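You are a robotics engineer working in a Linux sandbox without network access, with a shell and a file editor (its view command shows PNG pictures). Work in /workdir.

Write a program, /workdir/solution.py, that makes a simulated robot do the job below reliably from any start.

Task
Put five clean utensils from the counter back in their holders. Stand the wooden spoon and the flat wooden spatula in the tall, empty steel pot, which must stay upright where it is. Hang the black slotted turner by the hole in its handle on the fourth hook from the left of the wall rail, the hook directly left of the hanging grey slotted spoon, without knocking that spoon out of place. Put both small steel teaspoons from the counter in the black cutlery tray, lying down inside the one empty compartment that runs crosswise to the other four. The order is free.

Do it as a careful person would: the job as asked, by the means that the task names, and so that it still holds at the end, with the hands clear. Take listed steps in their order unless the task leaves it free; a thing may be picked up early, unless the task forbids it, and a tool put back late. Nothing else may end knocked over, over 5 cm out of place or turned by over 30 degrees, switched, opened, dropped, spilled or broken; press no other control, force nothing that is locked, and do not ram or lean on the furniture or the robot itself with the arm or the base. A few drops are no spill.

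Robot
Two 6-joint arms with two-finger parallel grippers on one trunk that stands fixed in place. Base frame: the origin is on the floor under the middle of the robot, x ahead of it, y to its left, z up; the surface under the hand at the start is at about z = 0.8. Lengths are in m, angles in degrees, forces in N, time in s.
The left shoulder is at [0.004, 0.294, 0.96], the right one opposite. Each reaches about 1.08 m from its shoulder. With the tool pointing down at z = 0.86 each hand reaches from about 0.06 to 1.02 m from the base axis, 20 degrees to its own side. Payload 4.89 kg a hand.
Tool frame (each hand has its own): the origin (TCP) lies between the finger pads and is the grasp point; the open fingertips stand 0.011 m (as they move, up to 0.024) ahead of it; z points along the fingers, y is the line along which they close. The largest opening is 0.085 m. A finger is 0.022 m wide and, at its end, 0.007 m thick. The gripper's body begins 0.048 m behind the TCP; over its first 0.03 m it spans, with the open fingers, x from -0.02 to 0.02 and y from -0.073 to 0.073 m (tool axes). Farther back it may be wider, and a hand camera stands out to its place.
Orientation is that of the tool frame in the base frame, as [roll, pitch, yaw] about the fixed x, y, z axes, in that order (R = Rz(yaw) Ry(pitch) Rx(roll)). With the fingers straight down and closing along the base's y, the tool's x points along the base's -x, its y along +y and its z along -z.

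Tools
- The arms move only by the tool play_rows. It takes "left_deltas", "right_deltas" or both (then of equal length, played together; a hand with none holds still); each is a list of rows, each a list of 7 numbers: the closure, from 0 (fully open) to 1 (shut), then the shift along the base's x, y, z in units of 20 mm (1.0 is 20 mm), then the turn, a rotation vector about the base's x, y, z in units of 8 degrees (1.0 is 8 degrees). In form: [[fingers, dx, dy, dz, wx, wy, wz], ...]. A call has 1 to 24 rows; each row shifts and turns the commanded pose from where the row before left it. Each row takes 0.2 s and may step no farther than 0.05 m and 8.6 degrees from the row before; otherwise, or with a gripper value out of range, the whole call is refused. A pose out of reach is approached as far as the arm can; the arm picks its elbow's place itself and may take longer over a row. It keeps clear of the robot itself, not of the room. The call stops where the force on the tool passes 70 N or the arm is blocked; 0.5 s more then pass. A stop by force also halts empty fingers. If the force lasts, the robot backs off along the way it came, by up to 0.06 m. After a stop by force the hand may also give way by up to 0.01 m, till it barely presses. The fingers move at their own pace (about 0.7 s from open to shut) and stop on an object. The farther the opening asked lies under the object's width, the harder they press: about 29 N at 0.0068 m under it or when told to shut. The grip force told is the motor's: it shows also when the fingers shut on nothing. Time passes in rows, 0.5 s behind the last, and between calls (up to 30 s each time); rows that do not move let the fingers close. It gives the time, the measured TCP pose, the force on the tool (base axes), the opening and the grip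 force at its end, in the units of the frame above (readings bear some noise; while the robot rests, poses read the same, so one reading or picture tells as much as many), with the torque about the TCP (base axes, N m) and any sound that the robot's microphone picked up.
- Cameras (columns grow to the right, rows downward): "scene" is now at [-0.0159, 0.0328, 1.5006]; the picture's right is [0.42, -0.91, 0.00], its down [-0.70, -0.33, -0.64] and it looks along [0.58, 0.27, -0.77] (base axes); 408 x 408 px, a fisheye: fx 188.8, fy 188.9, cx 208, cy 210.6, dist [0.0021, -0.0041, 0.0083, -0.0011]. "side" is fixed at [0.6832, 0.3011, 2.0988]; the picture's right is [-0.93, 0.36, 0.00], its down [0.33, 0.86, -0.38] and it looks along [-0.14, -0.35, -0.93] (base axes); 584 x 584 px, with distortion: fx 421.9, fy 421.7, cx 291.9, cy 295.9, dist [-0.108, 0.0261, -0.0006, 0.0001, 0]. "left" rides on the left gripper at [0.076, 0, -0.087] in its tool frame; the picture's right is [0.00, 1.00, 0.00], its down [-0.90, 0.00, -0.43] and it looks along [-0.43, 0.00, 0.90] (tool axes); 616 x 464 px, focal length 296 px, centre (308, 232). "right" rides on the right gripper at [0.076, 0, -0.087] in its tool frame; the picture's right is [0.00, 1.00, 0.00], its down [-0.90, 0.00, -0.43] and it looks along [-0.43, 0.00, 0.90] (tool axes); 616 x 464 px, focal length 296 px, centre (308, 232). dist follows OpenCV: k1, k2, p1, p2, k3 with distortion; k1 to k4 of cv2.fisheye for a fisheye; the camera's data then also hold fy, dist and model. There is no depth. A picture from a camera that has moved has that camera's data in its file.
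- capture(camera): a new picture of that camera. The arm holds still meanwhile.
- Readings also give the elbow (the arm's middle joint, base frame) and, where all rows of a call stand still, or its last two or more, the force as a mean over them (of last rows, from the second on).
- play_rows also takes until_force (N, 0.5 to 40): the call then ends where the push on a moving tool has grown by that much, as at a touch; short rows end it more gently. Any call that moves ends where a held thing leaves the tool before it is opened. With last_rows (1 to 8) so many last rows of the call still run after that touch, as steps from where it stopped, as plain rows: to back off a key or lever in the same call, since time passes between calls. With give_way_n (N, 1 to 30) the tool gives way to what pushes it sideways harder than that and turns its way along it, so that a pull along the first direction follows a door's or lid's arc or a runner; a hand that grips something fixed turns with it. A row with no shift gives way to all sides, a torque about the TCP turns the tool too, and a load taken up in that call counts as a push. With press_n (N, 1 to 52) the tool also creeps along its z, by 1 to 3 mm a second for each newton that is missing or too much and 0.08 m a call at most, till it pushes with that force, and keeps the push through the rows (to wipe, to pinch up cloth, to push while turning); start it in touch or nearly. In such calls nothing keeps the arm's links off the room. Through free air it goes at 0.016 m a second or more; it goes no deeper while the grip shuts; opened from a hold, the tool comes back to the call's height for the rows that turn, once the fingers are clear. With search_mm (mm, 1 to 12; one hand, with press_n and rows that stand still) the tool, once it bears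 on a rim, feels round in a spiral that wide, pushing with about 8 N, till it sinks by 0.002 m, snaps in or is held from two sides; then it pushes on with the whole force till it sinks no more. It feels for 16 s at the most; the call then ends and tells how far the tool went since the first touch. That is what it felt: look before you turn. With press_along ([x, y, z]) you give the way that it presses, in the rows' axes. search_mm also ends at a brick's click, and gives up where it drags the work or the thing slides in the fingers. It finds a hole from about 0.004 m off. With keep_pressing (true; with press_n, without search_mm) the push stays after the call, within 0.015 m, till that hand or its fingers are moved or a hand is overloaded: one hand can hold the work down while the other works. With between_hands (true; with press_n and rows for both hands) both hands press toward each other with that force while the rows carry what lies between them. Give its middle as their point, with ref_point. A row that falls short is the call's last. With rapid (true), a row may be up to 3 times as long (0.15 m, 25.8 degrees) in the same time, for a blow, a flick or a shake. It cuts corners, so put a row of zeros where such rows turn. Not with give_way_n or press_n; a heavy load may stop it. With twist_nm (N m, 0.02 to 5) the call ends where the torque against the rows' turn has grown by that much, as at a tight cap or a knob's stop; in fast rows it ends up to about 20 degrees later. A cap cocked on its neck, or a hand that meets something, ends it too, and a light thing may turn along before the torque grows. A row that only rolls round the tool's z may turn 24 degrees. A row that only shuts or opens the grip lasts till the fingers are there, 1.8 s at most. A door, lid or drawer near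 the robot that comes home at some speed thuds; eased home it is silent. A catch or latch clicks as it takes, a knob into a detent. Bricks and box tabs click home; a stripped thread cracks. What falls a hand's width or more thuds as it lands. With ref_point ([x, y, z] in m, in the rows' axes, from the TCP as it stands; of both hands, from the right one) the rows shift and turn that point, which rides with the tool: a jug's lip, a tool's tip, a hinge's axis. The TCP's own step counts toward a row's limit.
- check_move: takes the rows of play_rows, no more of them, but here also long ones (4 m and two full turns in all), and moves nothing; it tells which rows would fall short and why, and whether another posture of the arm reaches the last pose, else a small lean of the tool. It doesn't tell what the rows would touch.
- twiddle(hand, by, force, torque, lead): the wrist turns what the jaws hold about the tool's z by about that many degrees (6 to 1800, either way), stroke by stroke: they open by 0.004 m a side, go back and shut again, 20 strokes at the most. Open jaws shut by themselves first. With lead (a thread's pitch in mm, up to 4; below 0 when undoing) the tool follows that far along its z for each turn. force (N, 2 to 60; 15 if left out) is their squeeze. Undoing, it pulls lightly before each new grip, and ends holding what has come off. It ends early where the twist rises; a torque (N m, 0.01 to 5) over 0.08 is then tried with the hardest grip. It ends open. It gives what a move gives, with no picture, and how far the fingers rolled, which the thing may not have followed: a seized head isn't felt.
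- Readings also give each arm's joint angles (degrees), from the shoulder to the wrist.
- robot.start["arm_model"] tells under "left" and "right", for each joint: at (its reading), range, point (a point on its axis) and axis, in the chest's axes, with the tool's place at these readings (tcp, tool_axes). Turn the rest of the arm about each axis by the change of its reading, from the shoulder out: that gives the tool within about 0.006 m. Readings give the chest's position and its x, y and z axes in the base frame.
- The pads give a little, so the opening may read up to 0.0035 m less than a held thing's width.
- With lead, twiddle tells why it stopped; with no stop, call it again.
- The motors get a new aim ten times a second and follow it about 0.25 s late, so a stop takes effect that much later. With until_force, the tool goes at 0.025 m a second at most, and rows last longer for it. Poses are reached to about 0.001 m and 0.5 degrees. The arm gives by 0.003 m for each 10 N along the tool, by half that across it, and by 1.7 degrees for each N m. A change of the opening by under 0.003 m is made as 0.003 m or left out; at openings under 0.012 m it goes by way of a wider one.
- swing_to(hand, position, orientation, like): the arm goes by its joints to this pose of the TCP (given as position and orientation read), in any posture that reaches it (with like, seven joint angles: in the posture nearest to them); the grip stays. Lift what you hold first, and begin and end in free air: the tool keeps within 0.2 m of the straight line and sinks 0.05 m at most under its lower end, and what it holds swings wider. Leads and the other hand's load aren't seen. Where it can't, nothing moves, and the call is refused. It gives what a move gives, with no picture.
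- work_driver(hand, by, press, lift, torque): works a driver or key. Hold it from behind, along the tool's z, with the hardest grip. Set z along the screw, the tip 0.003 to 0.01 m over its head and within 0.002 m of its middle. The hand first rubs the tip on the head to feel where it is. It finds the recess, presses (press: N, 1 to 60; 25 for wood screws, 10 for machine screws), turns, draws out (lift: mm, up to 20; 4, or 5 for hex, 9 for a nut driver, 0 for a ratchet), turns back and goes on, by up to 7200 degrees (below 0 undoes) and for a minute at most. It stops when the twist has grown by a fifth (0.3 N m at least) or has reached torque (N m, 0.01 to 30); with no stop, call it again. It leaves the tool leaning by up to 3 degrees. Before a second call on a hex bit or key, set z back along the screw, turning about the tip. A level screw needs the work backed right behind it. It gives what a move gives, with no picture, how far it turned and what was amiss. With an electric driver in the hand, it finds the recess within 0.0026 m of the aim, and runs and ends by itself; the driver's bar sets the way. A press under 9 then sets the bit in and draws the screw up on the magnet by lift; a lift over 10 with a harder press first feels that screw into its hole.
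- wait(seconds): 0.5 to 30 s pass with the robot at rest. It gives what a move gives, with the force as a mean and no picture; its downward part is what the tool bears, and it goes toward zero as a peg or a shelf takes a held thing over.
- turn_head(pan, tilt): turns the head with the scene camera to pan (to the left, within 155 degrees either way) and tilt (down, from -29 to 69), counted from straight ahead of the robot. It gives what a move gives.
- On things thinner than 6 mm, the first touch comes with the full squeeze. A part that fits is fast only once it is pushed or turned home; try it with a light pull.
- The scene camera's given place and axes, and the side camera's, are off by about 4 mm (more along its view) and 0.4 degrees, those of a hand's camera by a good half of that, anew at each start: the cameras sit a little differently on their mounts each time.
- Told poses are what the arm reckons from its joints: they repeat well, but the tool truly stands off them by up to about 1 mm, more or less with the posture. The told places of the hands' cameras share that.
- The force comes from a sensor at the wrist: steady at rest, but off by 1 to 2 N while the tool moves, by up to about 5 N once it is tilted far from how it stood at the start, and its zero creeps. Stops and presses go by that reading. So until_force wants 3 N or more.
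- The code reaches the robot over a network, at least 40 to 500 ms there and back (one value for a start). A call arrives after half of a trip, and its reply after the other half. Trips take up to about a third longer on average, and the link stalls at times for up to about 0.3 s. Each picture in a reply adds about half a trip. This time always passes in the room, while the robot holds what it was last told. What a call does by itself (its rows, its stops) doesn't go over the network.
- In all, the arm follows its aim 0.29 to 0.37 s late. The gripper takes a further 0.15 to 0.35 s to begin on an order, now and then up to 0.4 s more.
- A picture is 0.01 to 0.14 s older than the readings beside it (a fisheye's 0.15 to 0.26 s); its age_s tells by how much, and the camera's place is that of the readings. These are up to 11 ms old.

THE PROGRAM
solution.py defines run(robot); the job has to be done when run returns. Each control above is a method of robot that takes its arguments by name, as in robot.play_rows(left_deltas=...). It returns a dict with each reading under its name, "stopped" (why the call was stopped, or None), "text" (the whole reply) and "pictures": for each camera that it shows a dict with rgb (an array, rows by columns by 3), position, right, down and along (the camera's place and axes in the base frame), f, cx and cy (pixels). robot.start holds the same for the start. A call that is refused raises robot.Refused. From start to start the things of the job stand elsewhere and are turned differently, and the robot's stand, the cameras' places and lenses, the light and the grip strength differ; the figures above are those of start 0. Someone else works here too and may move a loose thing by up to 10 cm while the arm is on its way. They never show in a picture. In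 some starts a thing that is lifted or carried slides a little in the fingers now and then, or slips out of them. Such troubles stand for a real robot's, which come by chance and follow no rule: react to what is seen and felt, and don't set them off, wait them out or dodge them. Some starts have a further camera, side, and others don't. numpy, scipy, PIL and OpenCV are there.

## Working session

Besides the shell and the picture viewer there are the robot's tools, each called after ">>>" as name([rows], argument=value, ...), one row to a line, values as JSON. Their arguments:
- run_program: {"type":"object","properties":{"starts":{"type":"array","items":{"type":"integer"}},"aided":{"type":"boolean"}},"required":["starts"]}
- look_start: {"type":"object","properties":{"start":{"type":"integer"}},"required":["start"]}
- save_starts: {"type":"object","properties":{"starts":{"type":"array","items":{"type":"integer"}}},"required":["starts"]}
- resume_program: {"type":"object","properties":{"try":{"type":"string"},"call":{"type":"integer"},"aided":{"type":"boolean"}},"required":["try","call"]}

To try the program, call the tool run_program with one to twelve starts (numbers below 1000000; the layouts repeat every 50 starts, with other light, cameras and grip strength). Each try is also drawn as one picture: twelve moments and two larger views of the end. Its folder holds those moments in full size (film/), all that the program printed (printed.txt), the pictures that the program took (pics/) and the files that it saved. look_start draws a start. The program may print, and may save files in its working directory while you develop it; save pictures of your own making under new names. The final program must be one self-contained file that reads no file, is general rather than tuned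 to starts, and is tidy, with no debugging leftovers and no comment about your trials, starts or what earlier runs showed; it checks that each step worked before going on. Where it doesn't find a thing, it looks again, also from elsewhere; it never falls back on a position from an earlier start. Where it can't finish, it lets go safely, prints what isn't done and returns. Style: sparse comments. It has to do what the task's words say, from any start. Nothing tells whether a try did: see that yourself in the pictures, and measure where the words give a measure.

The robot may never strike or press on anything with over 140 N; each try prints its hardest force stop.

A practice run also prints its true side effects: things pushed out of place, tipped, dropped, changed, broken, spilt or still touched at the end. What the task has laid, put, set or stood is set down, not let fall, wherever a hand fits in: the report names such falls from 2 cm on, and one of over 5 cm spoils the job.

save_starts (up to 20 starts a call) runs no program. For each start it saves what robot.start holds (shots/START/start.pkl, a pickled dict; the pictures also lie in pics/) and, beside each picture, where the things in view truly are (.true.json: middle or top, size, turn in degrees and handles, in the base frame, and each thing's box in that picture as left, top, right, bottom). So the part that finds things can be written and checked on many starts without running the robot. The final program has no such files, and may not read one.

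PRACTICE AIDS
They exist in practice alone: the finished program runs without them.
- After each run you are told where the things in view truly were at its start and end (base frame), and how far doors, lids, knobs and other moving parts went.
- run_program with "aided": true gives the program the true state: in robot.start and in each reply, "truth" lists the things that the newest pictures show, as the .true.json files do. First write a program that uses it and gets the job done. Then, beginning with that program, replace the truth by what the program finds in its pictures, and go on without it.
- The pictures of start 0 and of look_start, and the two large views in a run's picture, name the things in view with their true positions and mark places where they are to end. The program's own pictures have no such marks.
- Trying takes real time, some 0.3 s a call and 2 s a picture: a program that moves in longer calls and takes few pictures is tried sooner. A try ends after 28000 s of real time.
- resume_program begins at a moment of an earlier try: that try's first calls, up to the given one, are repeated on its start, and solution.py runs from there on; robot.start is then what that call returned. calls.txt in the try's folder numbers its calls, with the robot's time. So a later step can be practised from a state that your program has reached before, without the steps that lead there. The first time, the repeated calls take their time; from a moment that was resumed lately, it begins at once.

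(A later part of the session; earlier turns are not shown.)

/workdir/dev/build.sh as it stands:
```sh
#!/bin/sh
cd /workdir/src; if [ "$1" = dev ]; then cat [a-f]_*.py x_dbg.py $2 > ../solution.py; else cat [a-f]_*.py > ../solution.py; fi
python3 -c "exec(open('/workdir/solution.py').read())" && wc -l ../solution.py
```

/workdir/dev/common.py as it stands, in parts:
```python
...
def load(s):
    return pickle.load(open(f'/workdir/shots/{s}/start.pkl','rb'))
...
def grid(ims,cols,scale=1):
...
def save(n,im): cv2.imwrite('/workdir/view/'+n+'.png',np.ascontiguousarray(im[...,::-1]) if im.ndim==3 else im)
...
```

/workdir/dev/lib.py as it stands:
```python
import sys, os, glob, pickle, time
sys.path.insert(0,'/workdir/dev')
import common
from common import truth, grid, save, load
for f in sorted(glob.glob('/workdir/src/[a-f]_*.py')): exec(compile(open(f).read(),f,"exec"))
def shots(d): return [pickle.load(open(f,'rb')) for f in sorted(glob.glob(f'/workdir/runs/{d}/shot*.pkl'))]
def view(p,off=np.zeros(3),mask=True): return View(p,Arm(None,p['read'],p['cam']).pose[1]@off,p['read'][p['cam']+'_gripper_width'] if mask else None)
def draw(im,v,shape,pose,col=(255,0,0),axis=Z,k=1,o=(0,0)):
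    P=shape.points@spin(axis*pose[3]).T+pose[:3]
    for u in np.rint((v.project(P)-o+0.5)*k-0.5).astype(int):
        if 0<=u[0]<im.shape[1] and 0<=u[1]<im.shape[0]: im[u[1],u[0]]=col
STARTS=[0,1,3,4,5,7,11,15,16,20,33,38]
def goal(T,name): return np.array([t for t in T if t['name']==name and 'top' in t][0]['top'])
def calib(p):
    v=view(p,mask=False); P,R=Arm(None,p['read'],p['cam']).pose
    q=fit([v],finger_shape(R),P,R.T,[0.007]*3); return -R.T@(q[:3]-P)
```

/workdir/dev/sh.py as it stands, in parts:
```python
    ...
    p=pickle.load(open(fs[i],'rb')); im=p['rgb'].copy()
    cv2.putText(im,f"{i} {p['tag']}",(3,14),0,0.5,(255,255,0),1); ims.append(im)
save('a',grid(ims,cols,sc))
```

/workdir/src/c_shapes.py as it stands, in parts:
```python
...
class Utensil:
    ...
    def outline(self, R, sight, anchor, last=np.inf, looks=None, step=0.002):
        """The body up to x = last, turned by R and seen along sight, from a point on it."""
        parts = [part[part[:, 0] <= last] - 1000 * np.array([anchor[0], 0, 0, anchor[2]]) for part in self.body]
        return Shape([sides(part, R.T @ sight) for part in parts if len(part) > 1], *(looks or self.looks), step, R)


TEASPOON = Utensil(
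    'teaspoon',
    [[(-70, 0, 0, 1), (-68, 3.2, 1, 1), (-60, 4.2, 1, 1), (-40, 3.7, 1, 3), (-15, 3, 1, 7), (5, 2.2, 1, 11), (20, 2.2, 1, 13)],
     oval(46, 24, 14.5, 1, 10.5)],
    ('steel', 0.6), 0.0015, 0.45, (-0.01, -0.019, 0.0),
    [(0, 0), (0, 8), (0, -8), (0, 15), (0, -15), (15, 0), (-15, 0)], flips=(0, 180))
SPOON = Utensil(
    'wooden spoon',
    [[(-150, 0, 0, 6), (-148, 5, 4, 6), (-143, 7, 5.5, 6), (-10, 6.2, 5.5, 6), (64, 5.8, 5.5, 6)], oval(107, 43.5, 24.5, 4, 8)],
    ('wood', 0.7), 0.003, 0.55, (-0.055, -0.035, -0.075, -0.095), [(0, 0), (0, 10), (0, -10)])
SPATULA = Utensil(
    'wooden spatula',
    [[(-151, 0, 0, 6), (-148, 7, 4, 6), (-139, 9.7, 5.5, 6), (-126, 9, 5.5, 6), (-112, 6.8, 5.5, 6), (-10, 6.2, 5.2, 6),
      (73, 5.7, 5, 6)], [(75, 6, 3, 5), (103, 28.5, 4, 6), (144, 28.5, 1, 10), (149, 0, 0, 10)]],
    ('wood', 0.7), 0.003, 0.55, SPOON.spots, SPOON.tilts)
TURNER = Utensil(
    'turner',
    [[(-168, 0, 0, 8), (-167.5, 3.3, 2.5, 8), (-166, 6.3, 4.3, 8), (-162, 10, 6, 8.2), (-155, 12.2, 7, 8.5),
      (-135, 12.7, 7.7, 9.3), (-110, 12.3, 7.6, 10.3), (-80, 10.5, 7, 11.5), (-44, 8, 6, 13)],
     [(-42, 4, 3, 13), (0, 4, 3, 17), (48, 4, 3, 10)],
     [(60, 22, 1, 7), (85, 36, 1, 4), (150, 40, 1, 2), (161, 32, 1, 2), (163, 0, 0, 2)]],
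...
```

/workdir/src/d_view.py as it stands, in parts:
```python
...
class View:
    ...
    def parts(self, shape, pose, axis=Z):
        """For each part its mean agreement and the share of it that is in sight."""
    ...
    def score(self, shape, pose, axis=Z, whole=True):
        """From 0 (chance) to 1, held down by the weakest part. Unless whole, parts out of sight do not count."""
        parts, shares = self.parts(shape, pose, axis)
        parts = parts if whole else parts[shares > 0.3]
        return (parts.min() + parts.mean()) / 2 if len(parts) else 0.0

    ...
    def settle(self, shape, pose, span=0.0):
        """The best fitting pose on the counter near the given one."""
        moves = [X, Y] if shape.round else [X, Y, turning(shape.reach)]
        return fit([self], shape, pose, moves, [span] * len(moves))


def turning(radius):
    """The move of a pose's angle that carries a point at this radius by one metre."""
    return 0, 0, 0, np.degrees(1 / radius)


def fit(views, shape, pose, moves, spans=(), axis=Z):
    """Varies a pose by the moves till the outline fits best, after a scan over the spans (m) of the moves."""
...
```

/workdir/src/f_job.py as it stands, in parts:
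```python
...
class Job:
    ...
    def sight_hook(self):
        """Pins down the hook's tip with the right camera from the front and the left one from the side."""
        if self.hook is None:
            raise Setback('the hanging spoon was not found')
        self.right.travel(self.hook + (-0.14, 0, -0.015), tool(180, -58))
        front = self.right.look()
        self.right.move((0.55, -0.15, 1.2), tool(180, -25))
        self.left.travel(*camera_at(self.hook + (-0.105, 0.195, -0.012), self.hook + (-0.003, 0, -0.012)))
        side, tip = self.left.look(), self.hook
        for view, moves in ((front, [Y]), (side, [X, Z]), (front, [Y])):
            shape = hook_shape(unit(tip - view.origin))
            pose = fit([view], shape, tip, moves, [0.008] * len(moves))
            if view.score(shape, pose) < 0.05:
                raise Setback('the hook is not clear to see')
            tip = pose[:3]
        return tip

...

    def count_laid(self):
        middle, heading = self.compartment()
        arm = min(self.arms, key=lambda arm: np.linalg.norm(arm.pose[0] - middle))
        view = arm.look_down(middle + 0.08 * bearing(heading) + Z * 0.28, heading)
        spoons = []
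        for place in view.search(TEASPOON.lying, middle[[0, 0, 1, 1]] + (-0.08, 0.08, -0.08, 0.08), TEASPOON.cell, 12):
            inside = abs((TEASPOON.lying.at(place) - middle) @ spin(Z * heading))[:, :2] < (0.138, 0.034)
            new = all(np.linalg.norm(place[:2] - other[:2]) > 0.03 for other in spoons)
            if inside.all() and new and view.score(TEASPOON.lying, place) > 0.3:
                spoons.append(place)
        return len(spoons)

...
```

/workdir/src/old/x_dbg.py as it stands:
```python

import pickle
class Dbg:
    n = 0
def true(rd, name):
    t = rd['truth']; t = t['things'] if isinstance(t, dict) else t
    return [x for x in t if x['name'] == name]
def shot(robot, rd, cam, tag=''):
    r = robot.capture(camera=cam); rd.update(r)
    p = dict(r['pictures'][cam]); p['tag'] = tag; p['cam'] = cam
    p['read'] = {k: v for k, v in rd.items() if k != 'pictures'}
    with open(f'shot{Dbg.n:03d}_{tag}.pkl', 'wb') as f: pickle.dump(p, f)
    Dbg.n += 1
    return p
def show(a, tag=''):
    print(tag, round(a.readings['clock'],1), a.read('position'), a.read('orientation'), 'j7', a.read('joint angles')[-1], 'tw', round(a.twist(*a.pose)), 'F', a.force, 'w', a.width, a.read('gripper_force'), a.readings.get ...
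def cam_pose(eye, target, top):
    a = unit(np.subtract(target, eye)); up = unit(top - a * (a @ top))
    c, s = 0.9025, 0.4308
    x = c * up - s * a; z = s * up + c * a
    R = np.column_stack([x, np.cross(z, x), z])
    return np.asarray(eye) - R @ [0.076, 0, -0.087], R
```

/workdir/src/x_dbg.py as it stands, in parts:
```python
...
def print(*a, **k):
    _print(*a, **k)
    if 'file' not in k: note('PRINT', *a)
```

```bash
cd /workdir; sed -i 's/self.hook + (-0.105, 0.195, -0.012), self.hook + (-0.003, 0, -0.012)/self.hook + (-0.115, 0.195, -0.04), self.hook + (-0.003, 0, -0.005)/' src/f_job.py; dev/build.sh dev
cat > dev/fs.py <<'E'
"""fs.py RUN idx[:zoom],... cols [scale]: shots with fitted outlines; zoom crops round the last outline"""
import sys
from common import *
d=glob.glob(f'/workdir/runs/{sys.argv[1]}')[0]; cols=int(sys.argv[3]); sc=float(sys.argv[4]) if len(sys.argv)>4 else 1
fits=[]
if os.path.exists(d+'/fits.pkl'):
    f=open(d+'/fits.pkl','rb')
    while True:
        try: fits.append(pickle.load(f))
        except EOFError: break
ims=[]
for tok in sys.argv[2].split(','):
    i,*z=tok.split(':'); i=int(i); k=float(z[0]) if z else 1
    p=pickle.load(open(glob.glob(f'{d}/shot{i:03d}*.pkl')[0],'rb')); im=(255*(p['rgb']/255.)**0.75).astype(np.uint8)
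    F=[x for x in fits if x[0]==i and (x[2]>0.25 or not p['tag'].startswith('count_laid'))]; o=np.zeros(2,int)
    if z:
        w,h=int(616/k),int(464/k); c=F[-1][1].mean(0) if F else np.array([308,232])
        o=np.clip(c-[w/2,h/2],0,[616-w,464-h]).astype(int); im=cv2.resize(im[o[1]:o[1]+h,o[0]:o[0]+w],(616,464),interpolation=cv2.INTER_CUBIC)
    im=cv2.resize(im,None,fx=sc,fy=sc,interpolation=cv2.INTER_AREA) if sc!=1 else im.copy()
    for _,px,s in F:
        for u in np.rint((px-o+0.5)*k*sc-0.5).astype(int):
            if 0<=u[0]<im.shape[1] and 0<=u[1]<im.shape[0]: im[u[1],u[0]]=(255,0,0)
    cv2.putText(im,f"{i} {p['tag']} "+' '.join(f'{x[2]:.2f}' for x in F[:4]),(3,14),0,0.45,(255,255,0),1); ims.append(im)
save('a',grid(ims,cols))
E
```

```text
1003 ../solution.py
```

>>> run_program(starts=[0])

```text
start 0: the program ran to its end; ended at 390 s after 179 calls; force stops 0; side effects: none; picture: runs/013_start0/film.png
truly, at the start (base frame, m): wooden spoon middle [0.32, 0.12, 0.808], turned -90.0 degrees; oil pot top [0.511, 0.197, 0.804], turned -5.0 degrees; wooden spatula middle [0.24, 0.12, 0.806], turned -90.0 degrees; turner middle [0.54, -0.01, 0.81], turned -180.0 degrees; fourth utensil rail hook top [0.887, -0.057, 1.405], turned -90.0 degrees; teaspoon middle [0.663, 0.157, 0.807], turned 89.0 degrees; cutlery tray top [0.39, -0.092, 0.804], turned 0.0 degrees; teaspoon middle [0.584, -0.215, 0.807], turned -100.0 degrees; slotted spoon middle [0.888, -0.15, 1.247], turned 173.0 degrees
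truly, at the end (base frame, m): wooden spoon middle [0.548, 0.211, 0.929], turned -155.0 degrees; oil pot top [0.511, 0.197, 0.804], turned -5.0 degrees; wooden spatula middle [0.546, 0.233, 0.914], turned -135.0 degrees; turner middle [0.888, -0.057, 1.246], turned -4.0 degrees; fourth utensil rail hook top [0.887, -0.057, 1.405], turned -90.0 degrees; teaspoon middle [0.663, 0.157, 0.807], turned 89.0 degrees; cutlery tray top [0.39, -0.092, 0.804], turned 0.0 degrees; teaspoon middle [0.348, -0.094, 0.811], turned -174.0 degrees; slotted spoon middle [0.888, -0.15, 1.247], turned 173.0 degrees; right burner knob middle [0.511, 0.557, 0.858], turned to -0.0 degrees (shut 0.0, open 170.0); middle burner knob middle [0.517, 0.72, 0.858], turned to -0.0 degrees (shut 0.0, open 170.0); pan support middle [0.632, 0.511, 0.912], turned -94.0 degrees; sponge middle [0.488, -0.445, 0.816]; mesh colander middle [0.609, 0.798, 0.945], turned -90.0 degrees; onion sliver middle [0.673, 0.647, 0.896], turned 82.0 degrees; spoon middle [0.436, -0.293, 0.813], turned -96.0 degrees
truly, parts that move: right burner knob turns from 0 (shut) to 170 (open) degrees: -0 at the start, -0 to -0 on the way, -0 at the end; middle burner knob turns from 0 (shut) to 170 (open) degrees: -0 at the start, -0 to -0 on the way, -0 at the end; socket switch turns from -7 (shut) to 7 (open) degrees: -7 at the start, -7 to -7 on the way, -7 at the end; kitchen scale tare button slides from 0 (shut) to 2 (open) mm: -0 at the start, -0 to -0 on the way, -0 at the end; top right unit drawer slides from 0 (shut) to 595 (open) mm: 0 at the start, 0 to 0 on the way, 0 at the end; second socket switch turns from -7 (shut) to 7 (open) degrees: 7 at the start, 7 to 7 on the way, 7 at the end
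Setback: the turner is not where it was
Done: the turner on its hook
Done: both teaspoons in the tray
Done: the wooden spoon and spatula in the pot
```

```bash
cd /workdir; grep -v -E '^[0-9]+ [lr] (move<park|move<survey|move<find_hook)' runs/013_start0/log.txt | cut -c1-190
```

```text
shot 0 find_hook right
   score find_hook<survey 0.88 [ 0.5754 -0.097   1.3612  0.    ]
shot 1 find_hook left
   score find_hook<survey 0.92 [0.5761 0.2015 1.3616 0.    ]
   score find_hook<survey 0.89 [ 0.8925 -0.1518  1.4043  0.    ]
   score find_hook<survey 0.74 [ 0.8925 -0.1518  1.4043  0.    ]
shot 2 survey left
shot 3 survey left
shot 4 survey left
shot 5 survey right
shot 6 survey right
shot 7 survey right
find 0.218 2.8 2.04@(0.393,-0.233,360)
find 0.063 0.1 2.74@(0.515,0.196,0)
find 0.112 0.1 2.11@(0.819,0.185,0)
find 0.084 0.1
find 0.133 0.6 3.19@(0.798,-0.236,0)
find 0.168 4.6 1.74@(0.539,-0.011,180) 0.65@(0.532,-0.188,263) 0.64@(0.543,-0.313,88) 0.59@(0.396,-0.051,2) 0.52@(0.449,-0.287,95)
find 0.07 6.1 3.48@(0.588,-0.216,261) 2.47@(0.670,0.157,91) 2.32@(0.486,-0.222,85) 1.41@(0.505,-0.316,266) 1.36@(0.415,-0.235,86)
find 0.151 2.6 1.98@(0.244,0.121,270) 1.55@(0.324,0.123,270)
find 0.15 2.4 3.19@(0.324,0.119,270)
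58 r move<sight_hook [ 0.7347 -0.0595  1.4101] err [-0.1 -0.7  0.4] F [-0.3  1.5 -2.9] w 0.0851 j7 13.7  
shot 8 sight_hook right
60 r move<sight_hook [ 0.5498 -0.1501  1.2003] err [-0.2 -0.1  0.3] F [ 0.6  0.8 -0.9] w 0.0851 j7 16.6  
65 l move<sight_hook [0.8115 0.0446 1.4323] err [-0.6 -0.5 -0.3] F [-1.9 -2.2 -0.6] w 0.0851 j7 -23.5  
shot 9 sight_hook left
   score sight_hook<hang 0.43 [ 0.8748 -0.0574  1.4247  0.    ]
   score sight_hook<hang 0.35 [ 0.8728 -0.0574  1.4228  0.    ]
   score sight_hook<hang 0.49 [ 0.8728 -0.0575  1.4228  0.    ]
plan turner [  0.5391  -0.0114   0.8    180.2845] right (0, -0.057, (-25, 0)) 11.8
68 r move<take [ 0.4829 -0.0116  0.9929] err [ 0.7  0.1 -0.1] F [ 0.6 -0.1  0.3] w 0.0851 j7 30.6  
shot 10 take right
   score confirm<take 0.63 [  0.5391  -0.0106   0.8    180.3551]
plan turner [  0.5391  -0.0106   0.8    180.3551] right (0, -0.057, (-25, 0)) 11.8
70 r move<take [ 0.5898 -0.0099  0.9753] err [-0.4  0.4  0.2] F [-0.3  0.8 -1. ] w 0.0851 j7 27.8  
72 r grip<take [ 0.5898 -0.01    0.9752] err [-0.4  0.3  0.1] F [ 0.1  1.3 -0.9] w 0.0381 j7 27.8  
76 r feel<take [ 0.5897 -0.0099  0.886 ] err [-0.5  0.4  0.9] F [-0.3 -0.1 -0.4] w 0.0381 j7 27.8  
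shot 11 take right
   score confirm<take 0.07 [  0.5367  -0.0128   0.8    182.4007]
PRINT Setback: the turner is not where it was
83 r move<recover [ 0.5901 -0.0106  0.9898] err [ 0.1 -0.2 -0.2] F [-0.5  0.2 -1.3] w 0.0381 j7 27.8  
91 r move<count_hung [ 0.6008 -0.0598  1.3596] err [ 0.8 -1.  -0.4] F [-0.4  2.9 -3.9] w 0.0851 j7 7.0  
shot 12 count_hung right
   score count_hung<chore 0.16 [ 0.8908 -0.0702  1.4234  5.7745]
shot 13 survey left
shot 14 survey left
shot 15 survey left
shot 16 survey right
shot 17 survey right
shot 18 survey right
find 0.218 2.5 2.10@(0.393,-0.233,360)
find 0.063 0.1 2.87@(0.514,0.196,0)
find 0.112 0.1 1.79@(0.818,0.185,0)
find 0.084 0.1 1.26@(0.825,-0.034,0)
find 0.133 0.6 3.07@(0.799,-0.236,0)
find 0.168 3.4 2.03@(0.592,0.022,180) 0.62@(0.555,-0.302,85) 0.50@(0.688,0.455,354) 0.49@(0.447,-0.282,91) 0.49@(0.177,0.258,93)
find 0.07 4.6 3.51@(0.588,-0.219,261) 2.04@(0.667,0.157,89) 1.97@(0.488,-0.218,85) 1.41@(0.413,-0.224,87) 1.24@(0.442,-0.321,268)
find 0.151 2.3 1.97@(0.244,0.121,270) 1.75@(0.321,0.129,271)
find 0.15 2.2 3.17@(0.324,0.119,270)
137 r move<sight_hook [ 0.7336 -0.0583  1.4092] err [-1.2  0.5 -0.5] F [-0.1  1.8 -3.1] w 0.0851 j7 13.8  
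shot 19 sight_hook right
140 r move<sight_hook [ 0.5506 -0.1502  1.1997] err [ 0.6 -0.2 -0.3] F [ 0.5  0.4 -1.6] w 0.0851 j7 16.7  
144 l move<sight_hook [0.8124 0.0462 1.4314] err [ 0.3  1.1 -1.2] F [-1.7 -2.3 -0.8] w 0.0851 j7 -24.1  
shot 20 sight_hook left
   score sight_hook<hang 0.44 [ 0.8748 -0.0574  1.4247  0.    ]
   score sight_hook<hang 0.34 [ 0.8726 -0.0574  1.4231  0.    ]
   score sight_hook<hang 0.47 [ 0.8726 -0.0574  1.4231  0.    ]
plan turner [  0.5925   0.0219   0.8    180.2435] right (0, -0.067, (-25, 0)) 11.3
147 r move<take [0.5354 0.0204 0.993 ] err [-0.2 -1.2 -0. ] F [ 0.6 -0.3 -0.2] w 0.0851 j7 30.5  
shot 21 take right
   score confirm<take 0.62 [  0.5887   0.0224   0.8    180.4204]
plan turner [  0.5887   0.0224   0.8    180.4204] right (0, -0.067, (-25, 0)) 11.3
149 r move<take [0.6502 0.0233 0.9752] err [0.5 0.5 0.3] F [-0.3  0.7 -1.4] w 0.0851 j7 27.7  
151 r grip<take [0.6502 0.0233 0.9753] err [0.5 0.5 0.4] F [-0.5  0.4 -1.6] w 0.0396 j7 27.7  
156 r feel<take [0.6501 0.0231 0.8839] err [ 0.4  0.3 -1. ] F [ 0.3  0.1 -1.1] w 0.0396 j7 27.7  
shot 22 take right
   score confirm<take 0.47 [  0.596    0.0228   0.8    179.9556]
157 r feel<take [0.6575 0.0228 0.8794] err [ 0.5  0.  -0.5] F [ 0.2  0.7 -1.3] w 0.0396 j7 27.9  
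160 r feel<take [0.6574 0.023  0.8339] err [0.4 0.2 1. ] F [-0.1  0.1 -0.7] w 0.0396 j7 27.9  
162 r feel<take [0.6565 0.0232 0.8256] err [-0.5  0.4  5.7] F [0.3 0.3 0. ] w 0.0396 j7 28.0 stopped in row 7 (right hand): the force on the tool changed by as much as was asked; the  
163 r move<take [0.6567 0.0232 0.8277] err [0.2 0.  0.3] F [ 0.4  0.5 -0.9] w 0.0396 j7 28.0  
164 r grip<take [0.6567 0.0232 0.8277] err [0.2 0.  0.3] F [ 0.4  0.3 -1. ] w 0.0216 j7 28.0  
167 r move<take [0.6562 0.0229 0.9599] err [-0.5 -0.3 -0.1] F [ 0.   0.3 -1.9] w 0.0216 j7 27.9  
171 r move<hang [ 0.7345 -0.0772  1.4127] err [ 0.8  0.2 -0.8] F [ 0.1  1.5 -3.2] w 0.0216 j7 4.6  
shot 23 watch_handle left
   score sight<watch_handle 0.47 [ 0.7953 -0.0643  1.4113  0.8644]
   sight True [ 5.6 -0.  -1. ] 0.9 hole [ 0.8233 -0.0584  1.4203]
shot 24 hang right
   score sight<hang 0.65 [ 0.8232 -0.058   1.4203  0.    ]
   sight True [-0.  -0.3 -0. ] 0.0 hole [ 0.8232 -0.058   1.4203]
175 r feel<hang [ 0.7587 -0.0666  1.4244] err [ 0.1  0.7 -0.2] F [ 0.3  0.2 -3.4] w 0.0216 j7 10.0  
shot 25 watch_handle left
   score sight<watch_handle 0.47 [ 0.8211 -0.0593  1.424   0.2634]
   sight True [-0.6  0.   0. ] 0.3 hole [ 0.8494 -0.0562  1.4335]
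177 r feel<hang [ 0.7802 -0.0675  1.425 ] err [ 0.2 -0.2  0.3] F [ 0.6  1.1 -3.4] w 0.0216 j7 10.0  
shot 26 watch_handle left
   score sight<watch_handle 0.48 [ 0.8433 -0.0608  1.4251  0.    ]
   sight True [-0.7  0.   0.2] -0.0 hole [ 0.8716 -0.058   1.4347]
178 r feel<hang [ 0.779  -0.0667  1.4203] err [-0.4  0.7  0. ] F [ 0.8  1.2 -3.3] w 0.0216 j7 10.0  
shot 27 watch_handle left
   score sight<watch_handle 0.47 [ 0.8421 -0.06    1.4205  0.182 ]
   sight True [-0.1 -0.   0. ] 0.2 hole [ 0.8704 -0.0572  1.4301]
179 r move<hang [ 0.7797 -0.068   1.4203] err [ 0.4 -0.6 -0.1] F [ 0.4  1.3 -3. ] w 0.0216 j7 9.5  
180 r feel<thread [ 0.7824 -0.0667  1.4077] err [ 0.6  0.7 -0. ] F [ 0.4  1.9 -3.4] w 0.0216 j7 9.7  
shot 28 watch_handle left
   score sight<watch_handle 0.43 [ 0.8454 -0.0594  1.4071  0.    ]
   sight True [ 0.1 -0.  -0.1] -0.0 hole [ 0.8738 -0.0563  1.4165]
182 r feel<thread [ 0.784  -0.0676  1.395 ] err [-0.1 -0.4 -0.3] F [ 0.3  1.7 -3.8] w 0.0216 j7 9.2  
shot 29 watch_handle left
   score sight<watch_handle 0.56 [ 0.8472 -0.0609  1.4026  0.2778]
   sight True [-0.8  0.   0.7] 0.3 hole [ 0.8742 -0.0582  1.4153]
183 r feel<thread [ 0.7874 -0.0659  1.3814] err [-0.1 -0.8  0.5] F [ 0.5  1.9 -2.7] w 0.0216 j7 9.3  
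shot 30 watch_handle left
   score sight<watch_handle 0.58 [ 0.8494 -0.0606  1.3954 -0.1918]
   sight True [ 0.4  0.  -0.5] -0.2 hole [ 0.875  -0.0586  1.411 ]
185 r feel<thread [ 0.7959 -0.0592  1.363 ] err [-0.3  0.7 -0. ] F [-0.3  1.6 -4. ] w 0.0216 j7 8.2  
shot 31 watch_handle left
   score sight<watch_handle 0.53 [ 0.8544 -0.0568  1.3889 -0.208 ]
   sight True [-0.2 -0.   0. ] -0.2 hole [ 0.8766 -0.0559  1.409 ]
187 r feel<thread [ 0.8056 -0.0572  1.3507] err [0.8 0.6 0.1] F [-0.5  1.3 -4. ] w 0.0216 j7 6.6  
shot 32 watch_handle left
   score sight<watch_handle 0.52 [ 0.8595 -0.0572  1.3852  0.4677]
   sight True [-0.1 -0.   0.1] 0.5 hole [ 0.8784 -0.0573  1.4086]
189 r feel<thread [ 0.8158 -0.0578  1.3395] err [-0.2 -0.   0.6] F [-0.5  2.6 -4.5] w 0.0216 j7 3.3  
shot 33 watch_handle left
   score sight<watch_handle 0.54 [ 0.8642 -0.0577  1.3811  0.    ]
   sight True [ 0.4  0.  -0.4] 0.0 hole [ 0.8793 -0.0578  1.407 ]
191 r feel<thread [ 0.8333 -0.058   1.3264] err [-0.4 -0.2  0.1] F [-0.3  3.3 -5. ] w 0.0216 j7 -2.0  
shot 34 watch_handle left
   score sight<watch_handle 0.59 [ 0.8723 -0.0574  1.3765  0.9213]
   sight True [ 0.4  0.  -0.1] 0.9 hole [ 0.8815 -0.0573  1.405 ]
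192 r feel<thread [ 0.8521 -0.0587  1.3183] err [ 0.4 -0.9 -0.2] F [-0.6  2.4 -4.8] w 0.0216 j7 -5.7  
shot 35 watch_handle left
   score sight<watch_handle 0.64 [ 0.8811 -0.0584  1.3742 -0.563 ]
   sight True [0.4 0.  0.4] -0.6 hole [ 0.8854 -0.0584  1.4039]
194 r feel<thread [ 0.866  -0.057   1.3131] err [-0.5  0.8 -0.9] F [-0.9  4.2 -4.2] w 0.0216 j7 -8.5  
shot 36 watch_handle left
   score sight<watch_handle 0.63 [ 0.8865 -0.0568  1.3724  0.    ]
   sight True [ 0.4  0.  -0.4] -0.0 hole [ 0.8862 -0.0569  1.4024]
196 r feel<thread [ 0.8663 -0.0568  1.313 ] err [0.3 0.2 8.9] F [-0.8  3.3 -3.3] w 0.0216 j7 -8.6 stopped in row 4 (right hand): the force on the tool changed by as much as was asked; the  
197 r grip<hang [ 0.8663 -0.0568  1.313 ] err [0. 0. 0.] F [-1.2  3.2 -4. ] w 0.0376 j7 -8.5  
200 r move<hang [ 0.7748 -0.057   1.2734] err [ 0.1 -0.4  0.6] F [-0.6  3.9 -4.2] w 0.0376 j7 -10.0  
206 r move<count_hung [ 0.6    -0.0594  1.3596] err [ 0.  -0.6 -0.4] F [ 0.1  3.  -3.9] w 0.0851 j7 6.6  
shot 37 count_hung right
   score count_hung<chore 0.9 [ 0.8908 -0.0581  1.4045 -0.2322]
PRINT Done: the turner on its hook
plan teaspoon [  0.588   -0.2188   0.8    260.977 ] right (0, -0.01, (0, -8)) 10.4
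214 r move<take [ 0.5954 -0.1778  0.993 ] err [ 1.   0.4 -0. ] F [ 0.6 -0.7 -0.2] w 0.0851 j7 -69.8  
shot 38 take right
   score confirm<take 0.8 [  0.5869  -0.2135   0.8    260.6485]
plan teaspoon [  0.5869  -0.2135   0.8    260.6485] right (0, -0.01, (0, -8)) 10.4
216 r move<take [ 0.5909 -0.2043  0.9763] err [-0.1 -0.3  0.3] F [0.8 0.2 0.5] w 0.0851 j7 -73.5  
218 r grip<take [ 0.5909 -0.2042  0.9763] err [-0.1 -0.2  0.3] F [0.6 0.  0.4] w 0.0216 j7 -73.5  
222 r feel<take [ 0.591  -0.2046  0.8851] err [-0.  -0.6 -0.9] F [ 0.9 -0.9  0.3] w 0.0216 j7 -73.1  
shot 39 take right
   score confirm<take 0.76 [  0.5862  -0.2148   0.8    260.3986]
223 r feel<take [ 0.5901 -0.2054  0.8809] err [-0.2  0.  -0.1] F [ 0.5 -0.5  0.9] w 0.0216 j7 -73.1  
226 r feel<take [ 0.5899 -0.2051  0.8339] err [-0.4  0.3 -0.1] F [ 0.8 -0.2  0.8] w 0.0216 j7 -73.1  
228 r feel<take [ 0.5903 -0.2051  0.8262] err [-0.   0.3  5.2] F [ 1.  -0.5  1.4] w 0.0216 j7 -73.1 stopped in row 6 (right hand): the force on the tool changed by as much as was asked; the 
229 r move<take [ 0.5905 -0.205   0.8273] err [0.2 0.1 0.4] F [ 0.6 -0.7  0.8] w 0.0216 j7 -73.1  
231 r grip<take [ 0.5905 -0.2049  0.8273] err [0.2 0.2 0.4] F [ 0.7 -0.7  0.8] w 0.0073 j7 -73.1  
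233 r move<take [ 0.5907 -0.2053  0.9595] err [ 0.2 -0.4 -0.5] F [0.7 0.  0.1] w 0.0073 j7 -73.2  
239 r move<lay [ 0.359  -0.0944  0.9598] err [-0.8 -0.3  0.3] F [ 1.1 -0.5  0. ] w 0.0073 j7 24.3  
shot 40 lay right
   score fixture<compartment 0.56 [  0.3928  -0.2307   0.8    360.4601]
   score sight<lay 0.26 [ 0.3073 -0.0992  0.933   0.    ]
   sight False [0. 0. 0.] 0.0
241 r move<lay [ 0.3591 -0.0919  0.896 ] err [-0.6  0.2  0.1] F [ 0.6 -0.7  0.1] w 0.0073 j7 24.5  
246 r feel<lay [ 0.3594 -0.0918  0.8314] err [-0.3  0.3  4.5] F [ 0.7 -0.4  0.3] w 0.0073 j7 24.8 stopped in row 22 (right hand): the force on the tool changed by as much as was asked; the 
248 r move<lay [ 0.3594 -0.092   0.8335] err [ 0.  -0.2  0.1] F [ 0.4 -0.3  0.1] w 0.0073 j7 24.8  
249 r grip<lay [ 0.3594 -0.092   0.8335] err [ 0.  -0.2  0.1] F [ 0.5 -0.3  0.6] w 0.0161 j7 24.8  
251 r move<lay [ 0.3596 -0.092   0.9601] err [0.2 0.  0.1] F [ 0.8 -0.3 -0.2] w 0.0161 j7 24.8  
254 r move<count_laid [ 0.3874 -0.093   0.9969] err [-0.3 -0.2 -0.1] F [ 0.5 -0.3  0.6] w 0.0851 j7 27.8  
shot 41 count_laid right
   score count_laid<chore 0.38 [ 0.407  -0.088   0.8     7.2552]
   score count_laid<chore 0.36 [  0.3393  -0.097    0.8    187.9964]
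PRINT Done: both teaspoons in the tray
plan wooden spatula [  0.244    0.1214   0.8    270.1433] right (0, -0.055, (0, 0)) 11.9
263 r move<take [0.2437 0.0819 0.9924] err [-0.4  0.2 -0.6] F [0.2 0.1 0.4] w 0.0851 j7 -34.8  
shot 42 take right
   score confirm<take 0.84 [  0.2426   0.1222   0.8    270.2584]
plan wooden spatula [  0.2426   0.1222   0.8    270.2584] right (0, -0.055, (0, 0)) 11.9
265 r move<take [0.2418 0.1773 0.9726] err [-0.5  0.1 -0.4] F [ 0.5 -0.7 -0.6] w 0.0851 j7 -29.9  
267 r grip<take [0.2418 0.1772 0.9727] err [-0.5  0.  -0.3] F [ 0.5 -0.6 -0.3] w 0.0328 j7 -29.9  
272 r feel<take [0.2421 0.1776 0.8838] err [-0.2  0.4  0.8] F [1. 0. 0.] w 0.0328 j7 -29.9  
shot 43 take right
   score confirm<take 0.84 [  0.2422   0.1272   0.8    270.3663]
273 r feel<take [0.242  0.1816 0.8779] err [ 0.2 -0.6 -0.1] F [ 0.4 -0.6 -0.3] w 0.0328 j7 -29.1  
275 r feel<take [0.2422 0.1829 0.831 ] err [ 0.4  0.7 -0. ] F [ 0.8 -0.5  0.2] w 0.0328 j7 -29.6  
277 r feel<take [0.2418 0.1826 0.8237] err [-0.   0.4  5.7] F [ 0.9 -0.4  0.1] w 0.0328 j7 -29.6 stopped in row 6 (right hand): the force on the tool changed by as much as was asked; the  
278 r move<take [0.242  0.1827 0.8257] err [0.2 0.1 0.2] F [ 1.5 -0.5 -0.4] w 0.0328 j7 -29.6  
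280 r grip<take [0.2419 0.1827 0.8256] err [0.1 0.1 0.1] F [ 1.5 -1.  -0.1] w 0.0123 j7 -29.6  
282 r move<take [0.2415 0.183  0.9597] err [-0.4  0.3 -0.3] F [ 0.4 -0.5 -0.6] w 0.0123 j7 -29.6  
287 r move<stand [0.5763 0.2581 1.18  ] err [ 0.8 -0.6  0.3] F [ 1.   1.4 -1.9] w 0.0123 j7 -1.6  
290 l move<stand [0.4227 0.3228 1.1533] err [-0.7 -0.2 -0.3] F [-0.4 -1.1  1. ] w 0.0851 j7 -75.4  
shot 44 stand left
   score fixture<stand 0.64 [0.5129 0.1965 0.8    0.    ]
   score sight<stand 0.51 [ 0.5367  0.2177  1.0644 -0.2683]
   sight True [11.  -0.   0.3] -0.3
292 r move<stand [0.5788 0.2634 1.1387] err [ 0.2 -0.1  0.1] F [ 1.   1.6 -2.1] w 0.0123 j7 -1.2  
299 r feel<stand [0.5637 0.2481 1.0181] err [ 0.5  0.3 -0.5] F [ 0.8  2.2 -2.2] w 0.0123 j7 -1.3  
303 r feel<stand [0.5639 0.2487 0.986 ] err [0.7 0.9 9.4] F [ 1.5  1.9 -1.5] w 0.0123 j7 -1.3 stopped in row 19 (right hand): the force on the tool changed by as much as was asked; the 
304 r grip<stand [0.5638 0.2486 0.9862] err [-0.1 -0.1  0.2] F [ 1.3  2.2 -1.5] w 0.018 j7 -1.6  
306 r grip<stand [0.5638 0.2487 0.9862] err [-0.1  0.   0.2] F [ 1.3  2.3 -1.4] w 0.04 j7 -1.6  
308 r move<stand [0.5078 0.1909 1.046 ] err [-0.  -0.5 -0.1] F [ 0.6  2.1 -1.5] w 0.04 j7 -1.9  
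319 l move<count_stood [0.5981 0.2458 1.1728] err [ 0.2 -0.7 -0.2] F [ 0.  -0.5 -0.2] w 0.0851 j7 4.3  
shot 45 count_stood left
   score count_stood<chore 0.86 [0.5509 0.2343 0.9218 0.0041]
   score count_stood<chore 0.21 [0.5366 0.2176 0.8958 6.3606]
plan wooden spoon [  0.3245   0.1185   0.8    270.0242] right (0, -0.055, (0, 0)) 11.8
328 r move<take [0.3242 0.0792 0.992 ] err [-0.3  0.1 -1. ] F [ 0.9 -0.7  0.3] w 0.0851 j7 -41.2  
shot 46 take right
   score confirm<take 0.86 [  0.3231   0.1214   0.8    270.2929]
plan wooden spoon [  0.3231   0.1214   0.8    270.2929] right (0, -0.055, (0, 0)) 11.8
330 r move<take [0.3226 0.1768 0.9726] err [-0.2  0.4 -0.4] F [ 1.3 -0.6  0.6] w 0.0851 j7 -36.4  
332 r grip<take [0.3227 0.1767 0.9727] err [-0.1  0.3 -0.3] F [ 1.2 -0.7  0.3] w 0.0332 j7 -36.4  
337 r feel<take [0.3228 0.1767 0.8835] err [-0.   0.3  0.5] F [ 1.  -0.2  0.1] w 0.0332 j7 -35.7  
shot 47 take right
   score confirm<take 0.87 [  0.3226   0.1267   0.8    270.1846]
338 r feel<take [0.323  0.1817 0.8787] err [0.5 0.  0.7] F [ 1.  -0.8  0.7] w 0.0332 j7 -35.6  
341 r feel<take [0.3217 0.1819 0.8309] err [-0.8  0.2 -0.1] F [0.7 0.2 0.9] w 0.0332 j7 -35.4  
342 r feel<take [0.3219 0.1813 0.8237] err [-0.6 -0.4  5.7] F [ 0.4 -0.4  1. ] w 0.0332 j7 -35.3 stopped in row 6 (right hand): the force on the tool changed by as much as was asked; the  
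343 r move<take [0.3218 0.1816 0.826 ] err [-0.1  0.3  0.5] F [ 1.4 -0.8  0.5] w 0.0332 j7 -35.4  
345 r grip<take [0.3218 0.1816 0.8259] err [-0.1  0.3  0.4] F [ 1.3 -0.7  0.1] w 0.0123 j7 -35.3  
347 r move<take [0.3221 0.1815 0.9593] err [ 0.3 -0.1 -0.7] F [ 1.1 -0.6  0. ] w 0.0123 j7 -35.4  
352 r move<stand [0.5857 0.2319 1.1839] err [-0.6  0.3  0.6] F [ 0.4  2.5 -3.1] w 0.0123 j7 12.1  
356 l move<stand [0.471  0.3467 1.1532] err [ 0.  -0.1 -0.4] F [-0.4 -1.1 -0.3] w 0.0851 j7 -97.9  
shot 48 stand left
   score fixture<stand 0.62 [0.5121 0.1961 0.8    0.    ]
   score sight<stand 0.71 [ 0.5406  0.209   1.0685 -0.2363]
   sight True [ 8.7 -0.   0.7] -0.2
359 r move<stand [0.5905 0.2338 1.1404] err [0.5 0.3 0.2] F [ 0.9  2.6 -2.9] w 0.0123 j7 12.4  
365 r feel<stand [0.568  0.2234 1.0203] err [-0.4  0.3  0.1] F [ 0.7  1.5 -2.3] w 0.0121 j7 13.1  
369 r feel<stand [0.5679 0.2233 0.994 ] err [-0.5  0.2 15.8] F [ 0.1  1.6 -2.5] w 0.0121 j7 12.9 stopped in row 15 (right hand): the force on the tool changed by as much as was asked; the 
370 r grip<stand [0.5679 0.2233 0.9941] err [0.  0.  0.1] F [ 0.5  1.9 -2.2] w 0.0176 j7 12.9  
372 r grip<stand [0.5678 0.2233 0.9941] err [-0.1  0.   0.1] F [ 0.8  1.9 -2.1] w 0.0396 j7 12.9  
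374 r move<stand [0.4939 0.1884 1.0512] err [0.1 0.7 0. ] F [ 0.8  2.  -2.8] w 0.0396 j7 14.9  
385 l move<count_stood [0.5967 0.2472 1.1734] err [-0.4  1.   0.4] F [-0.1 -0.3  0.3] w 0.0851 j7 4.6  
shot 49 count_stood left
   score count_stood<chore 0.89 [  0.5605   0.2125   0.9123 -20.4291]
   score count_stood<chore 0.86 [0.5495 0.2348 0.9221 0.1308]
PRINT Done: the wooden spoon and spatula in the pot
```

View /workdir/runs/013_start0/film.png

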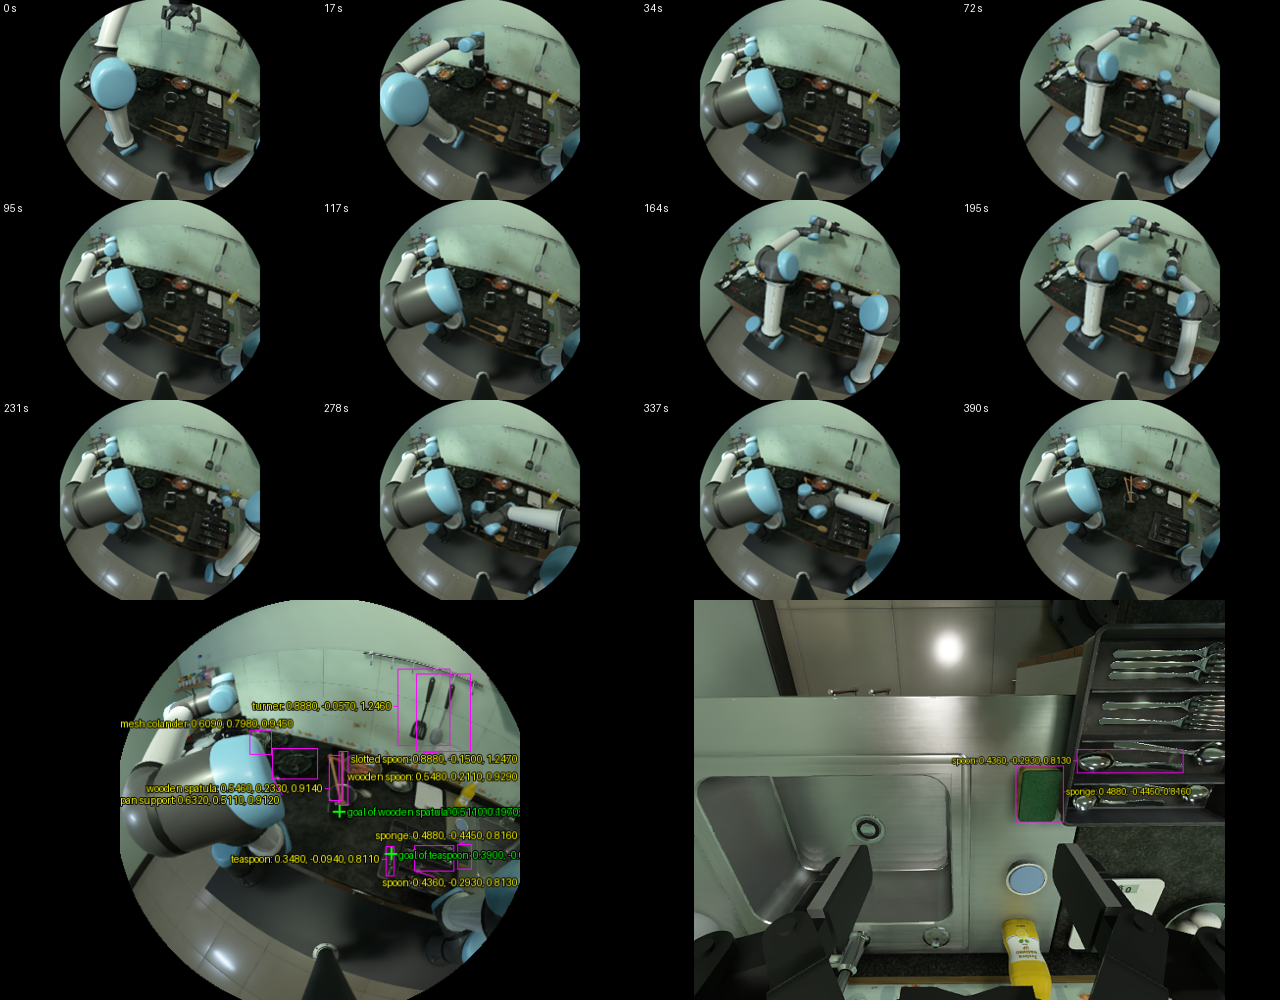

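```bash
cd /workdir/dev; python3 fs.py 013_start0 22,39,40,41,43,44 3 0.7
```

```text
(no output)
```

View /workdir/view/a.png

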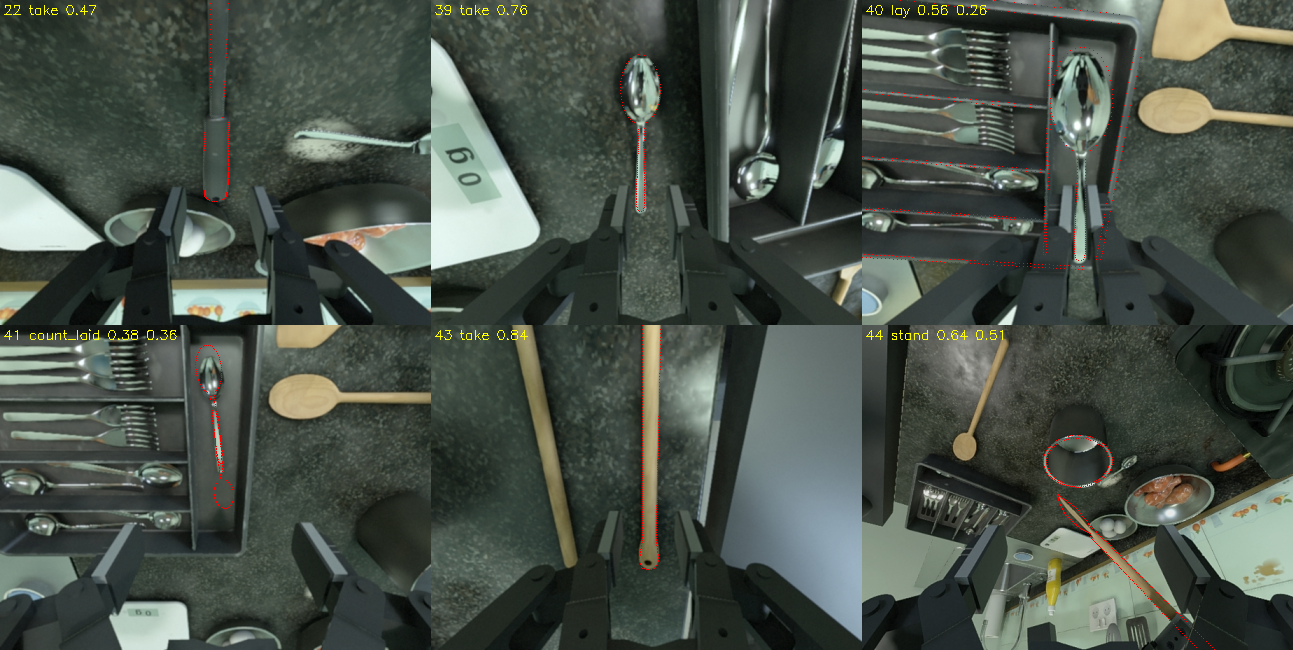

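```bash
cd /workdir/dev; cat >> lib.py <<'E'
def oview(p,mask=True): return view(p,p['off'],mask)
def shot(d,i): return pickle.load(open(glob.glob(f'/workdir/runs/{d}/shot{i:03d}*.pkl')[0],'rb'))
np.set_printoptions(precision=3,suppress=True,linewidth=200)
E
cat > t12.py <<'E'
from lib import *
S=shots('013_start0'); S8=shots('008_start0')
print('off',S[2]['off']*1000,S[5]['off']*1000,'old',calib(S8[4])*1000,calib(S8[5])*1000)
for i,k,t in ((10,TURNER,(.54,-.01,180)),(38,TEASPOON,(.584,-.215,260)),(39,TEASPOON,(.584,-.215,260)),(42,SPATULA,(.24,.12,270)),(43,SPATULA,(.24,.12,270)),(46,SPOON,(.32,.12,270)),(47,SPOON,(.32,.12,270))):
    t=np.array([t[0],t[1],.8,t[2]]); r=[]
    for off in (S[i]['off'],np.zeros(3),calib(S8[5])):
        v=view(S[i],off); q=v.settle(k.lying,t,.01); r+=[(q-t)[:2]*1000,round(v.score(k.lying,q,whole=False),2)]
    v=oview(S[i]); q=fit([v],k.lying,t,[X,Y,Z,turning(k.lying.reach)],[.008,.008,.008,0])
    print(i,k.name,*r,'3d',(q-t)[:3]*1000)
E
python3 t12.py
```

```text
off [ 0.194 -1.439  3.617] [ 0.078 -2.703  4.181] old [ 0.312 -1.283  4.219] [ 0.078 -2.625  4.297]
10 turner [-0.828 -0.725] 0.63 [-1.048  1.976] 0.59 [-0.828 -0.518] 0.63 3d [-0.828 -0.725  0.   ]
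38 teaspoon [2.942 1.602] 0.8 [0.    0.757] 0.78 [2.942 1.602] 0.8 3d [2.942 1.225 1.613]
39 teaspoon [2.196 0.216] 0.76 [-0.186  1.996] 0.79 [2.075 0.217] 0.76 3d [ 1.455  1.516 -7.392]
42 wooden spatula [2.701 2.198] 0.84 [-0.204  1.684] 0.83 [2.5   2.198] 0.84 3d [2.667 2.163 4.326]
43 wooden spatula [2.102 7.102] 0.84 [-0.668 10.291] 0.85 [2.103 7.216] 0.84 3d [ 2.115  8.447 -3.251]
46 wooden spoon [3.207 1.49 ] 0.86 [0.307 1.171] 0.85 [3.005 1.491] 0.86 3d [3.171 1.354 3.373]
47 wooden spoon [2.614 8.636] 0.85 [-0.175  9.216] 0.87 [2.5   8.636] 0.85 3d [ 2.399 10.956 -5.93 ]
```

```bash
cd /workdir/dev; cat > t13.py <<'E'
from lib import *
S=shots('013_start0'); S9=shots('009_start0'); print([p['tag'] for p in S9])
ims=[]
t=np.array([.348,-.094,.804,186])
for p,off in ((S[41],S[41]['off']),(S[40],S[40]['off']),(S9[5],S[41]['off'])):
    v=view(p,off); im=cv2.resize((255*(p['rgb'][20:300,230:400]/255.)**.75).astype(np.uint8),None,fx=2,fy=2,interpolation=cv2.INTER_CUBIC); ims.append(im)
v=oview(S[41])
for ch,pol in (('steel',.6),('steel',0),('grey',0),('grey',.3),('fine',0),('fine',.3)):
    sh=TEASPOON.outline(np.eye(3),-Z,np.zeros(3),looks=(ch,pol)); q=v.settle(sh,t,.008); f=v.settle(sh,np.array([.432,-.09,.804,5]),.008); f2=v.settle(sh,np.array([.407,-.088,.804,7]),.008)
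    print(ch,pol,q,v.parts(sh,q)[0],'false',v.parts(sh,f)[0],v.parts(sh,f2)[0])
save('a',grid(ims,3))
E
python3 t13.py
```

```text
['hover', 'pre', 'held', 'over', 'down', 'after', 'hover', 'pre']
steel 0.6 [  0.339  -0.097   0.804 187.929] [0.714 0.241] false [0.675 0.341] [0.733 0.269]
steel 0 [  0.354  -0.095   0.804 187.023] [0.818 0.29 ] false [0.581 0.295] [0.694 0.27 ]
grey 0 [  0.354  -0.095   0.804 187.023] [0.815 0.428] false [0.516 0.215] [0.588 0.258]
grey 0.3 [  0.353  -0.095   0.804 187.023] [0.823 0.188] false [0.528 0.244] [0.6   0.277]
fine 0 [  0.352  -0.095   0.804 186.386] [0.561 0.167] false [0.358 0.072] [0.386 0.079]
fine 0.3 [  0.352  -0.095   0.804 186.231] [0.564 0.107] false [0.369 0.078] [0.396 0.08 ]
```

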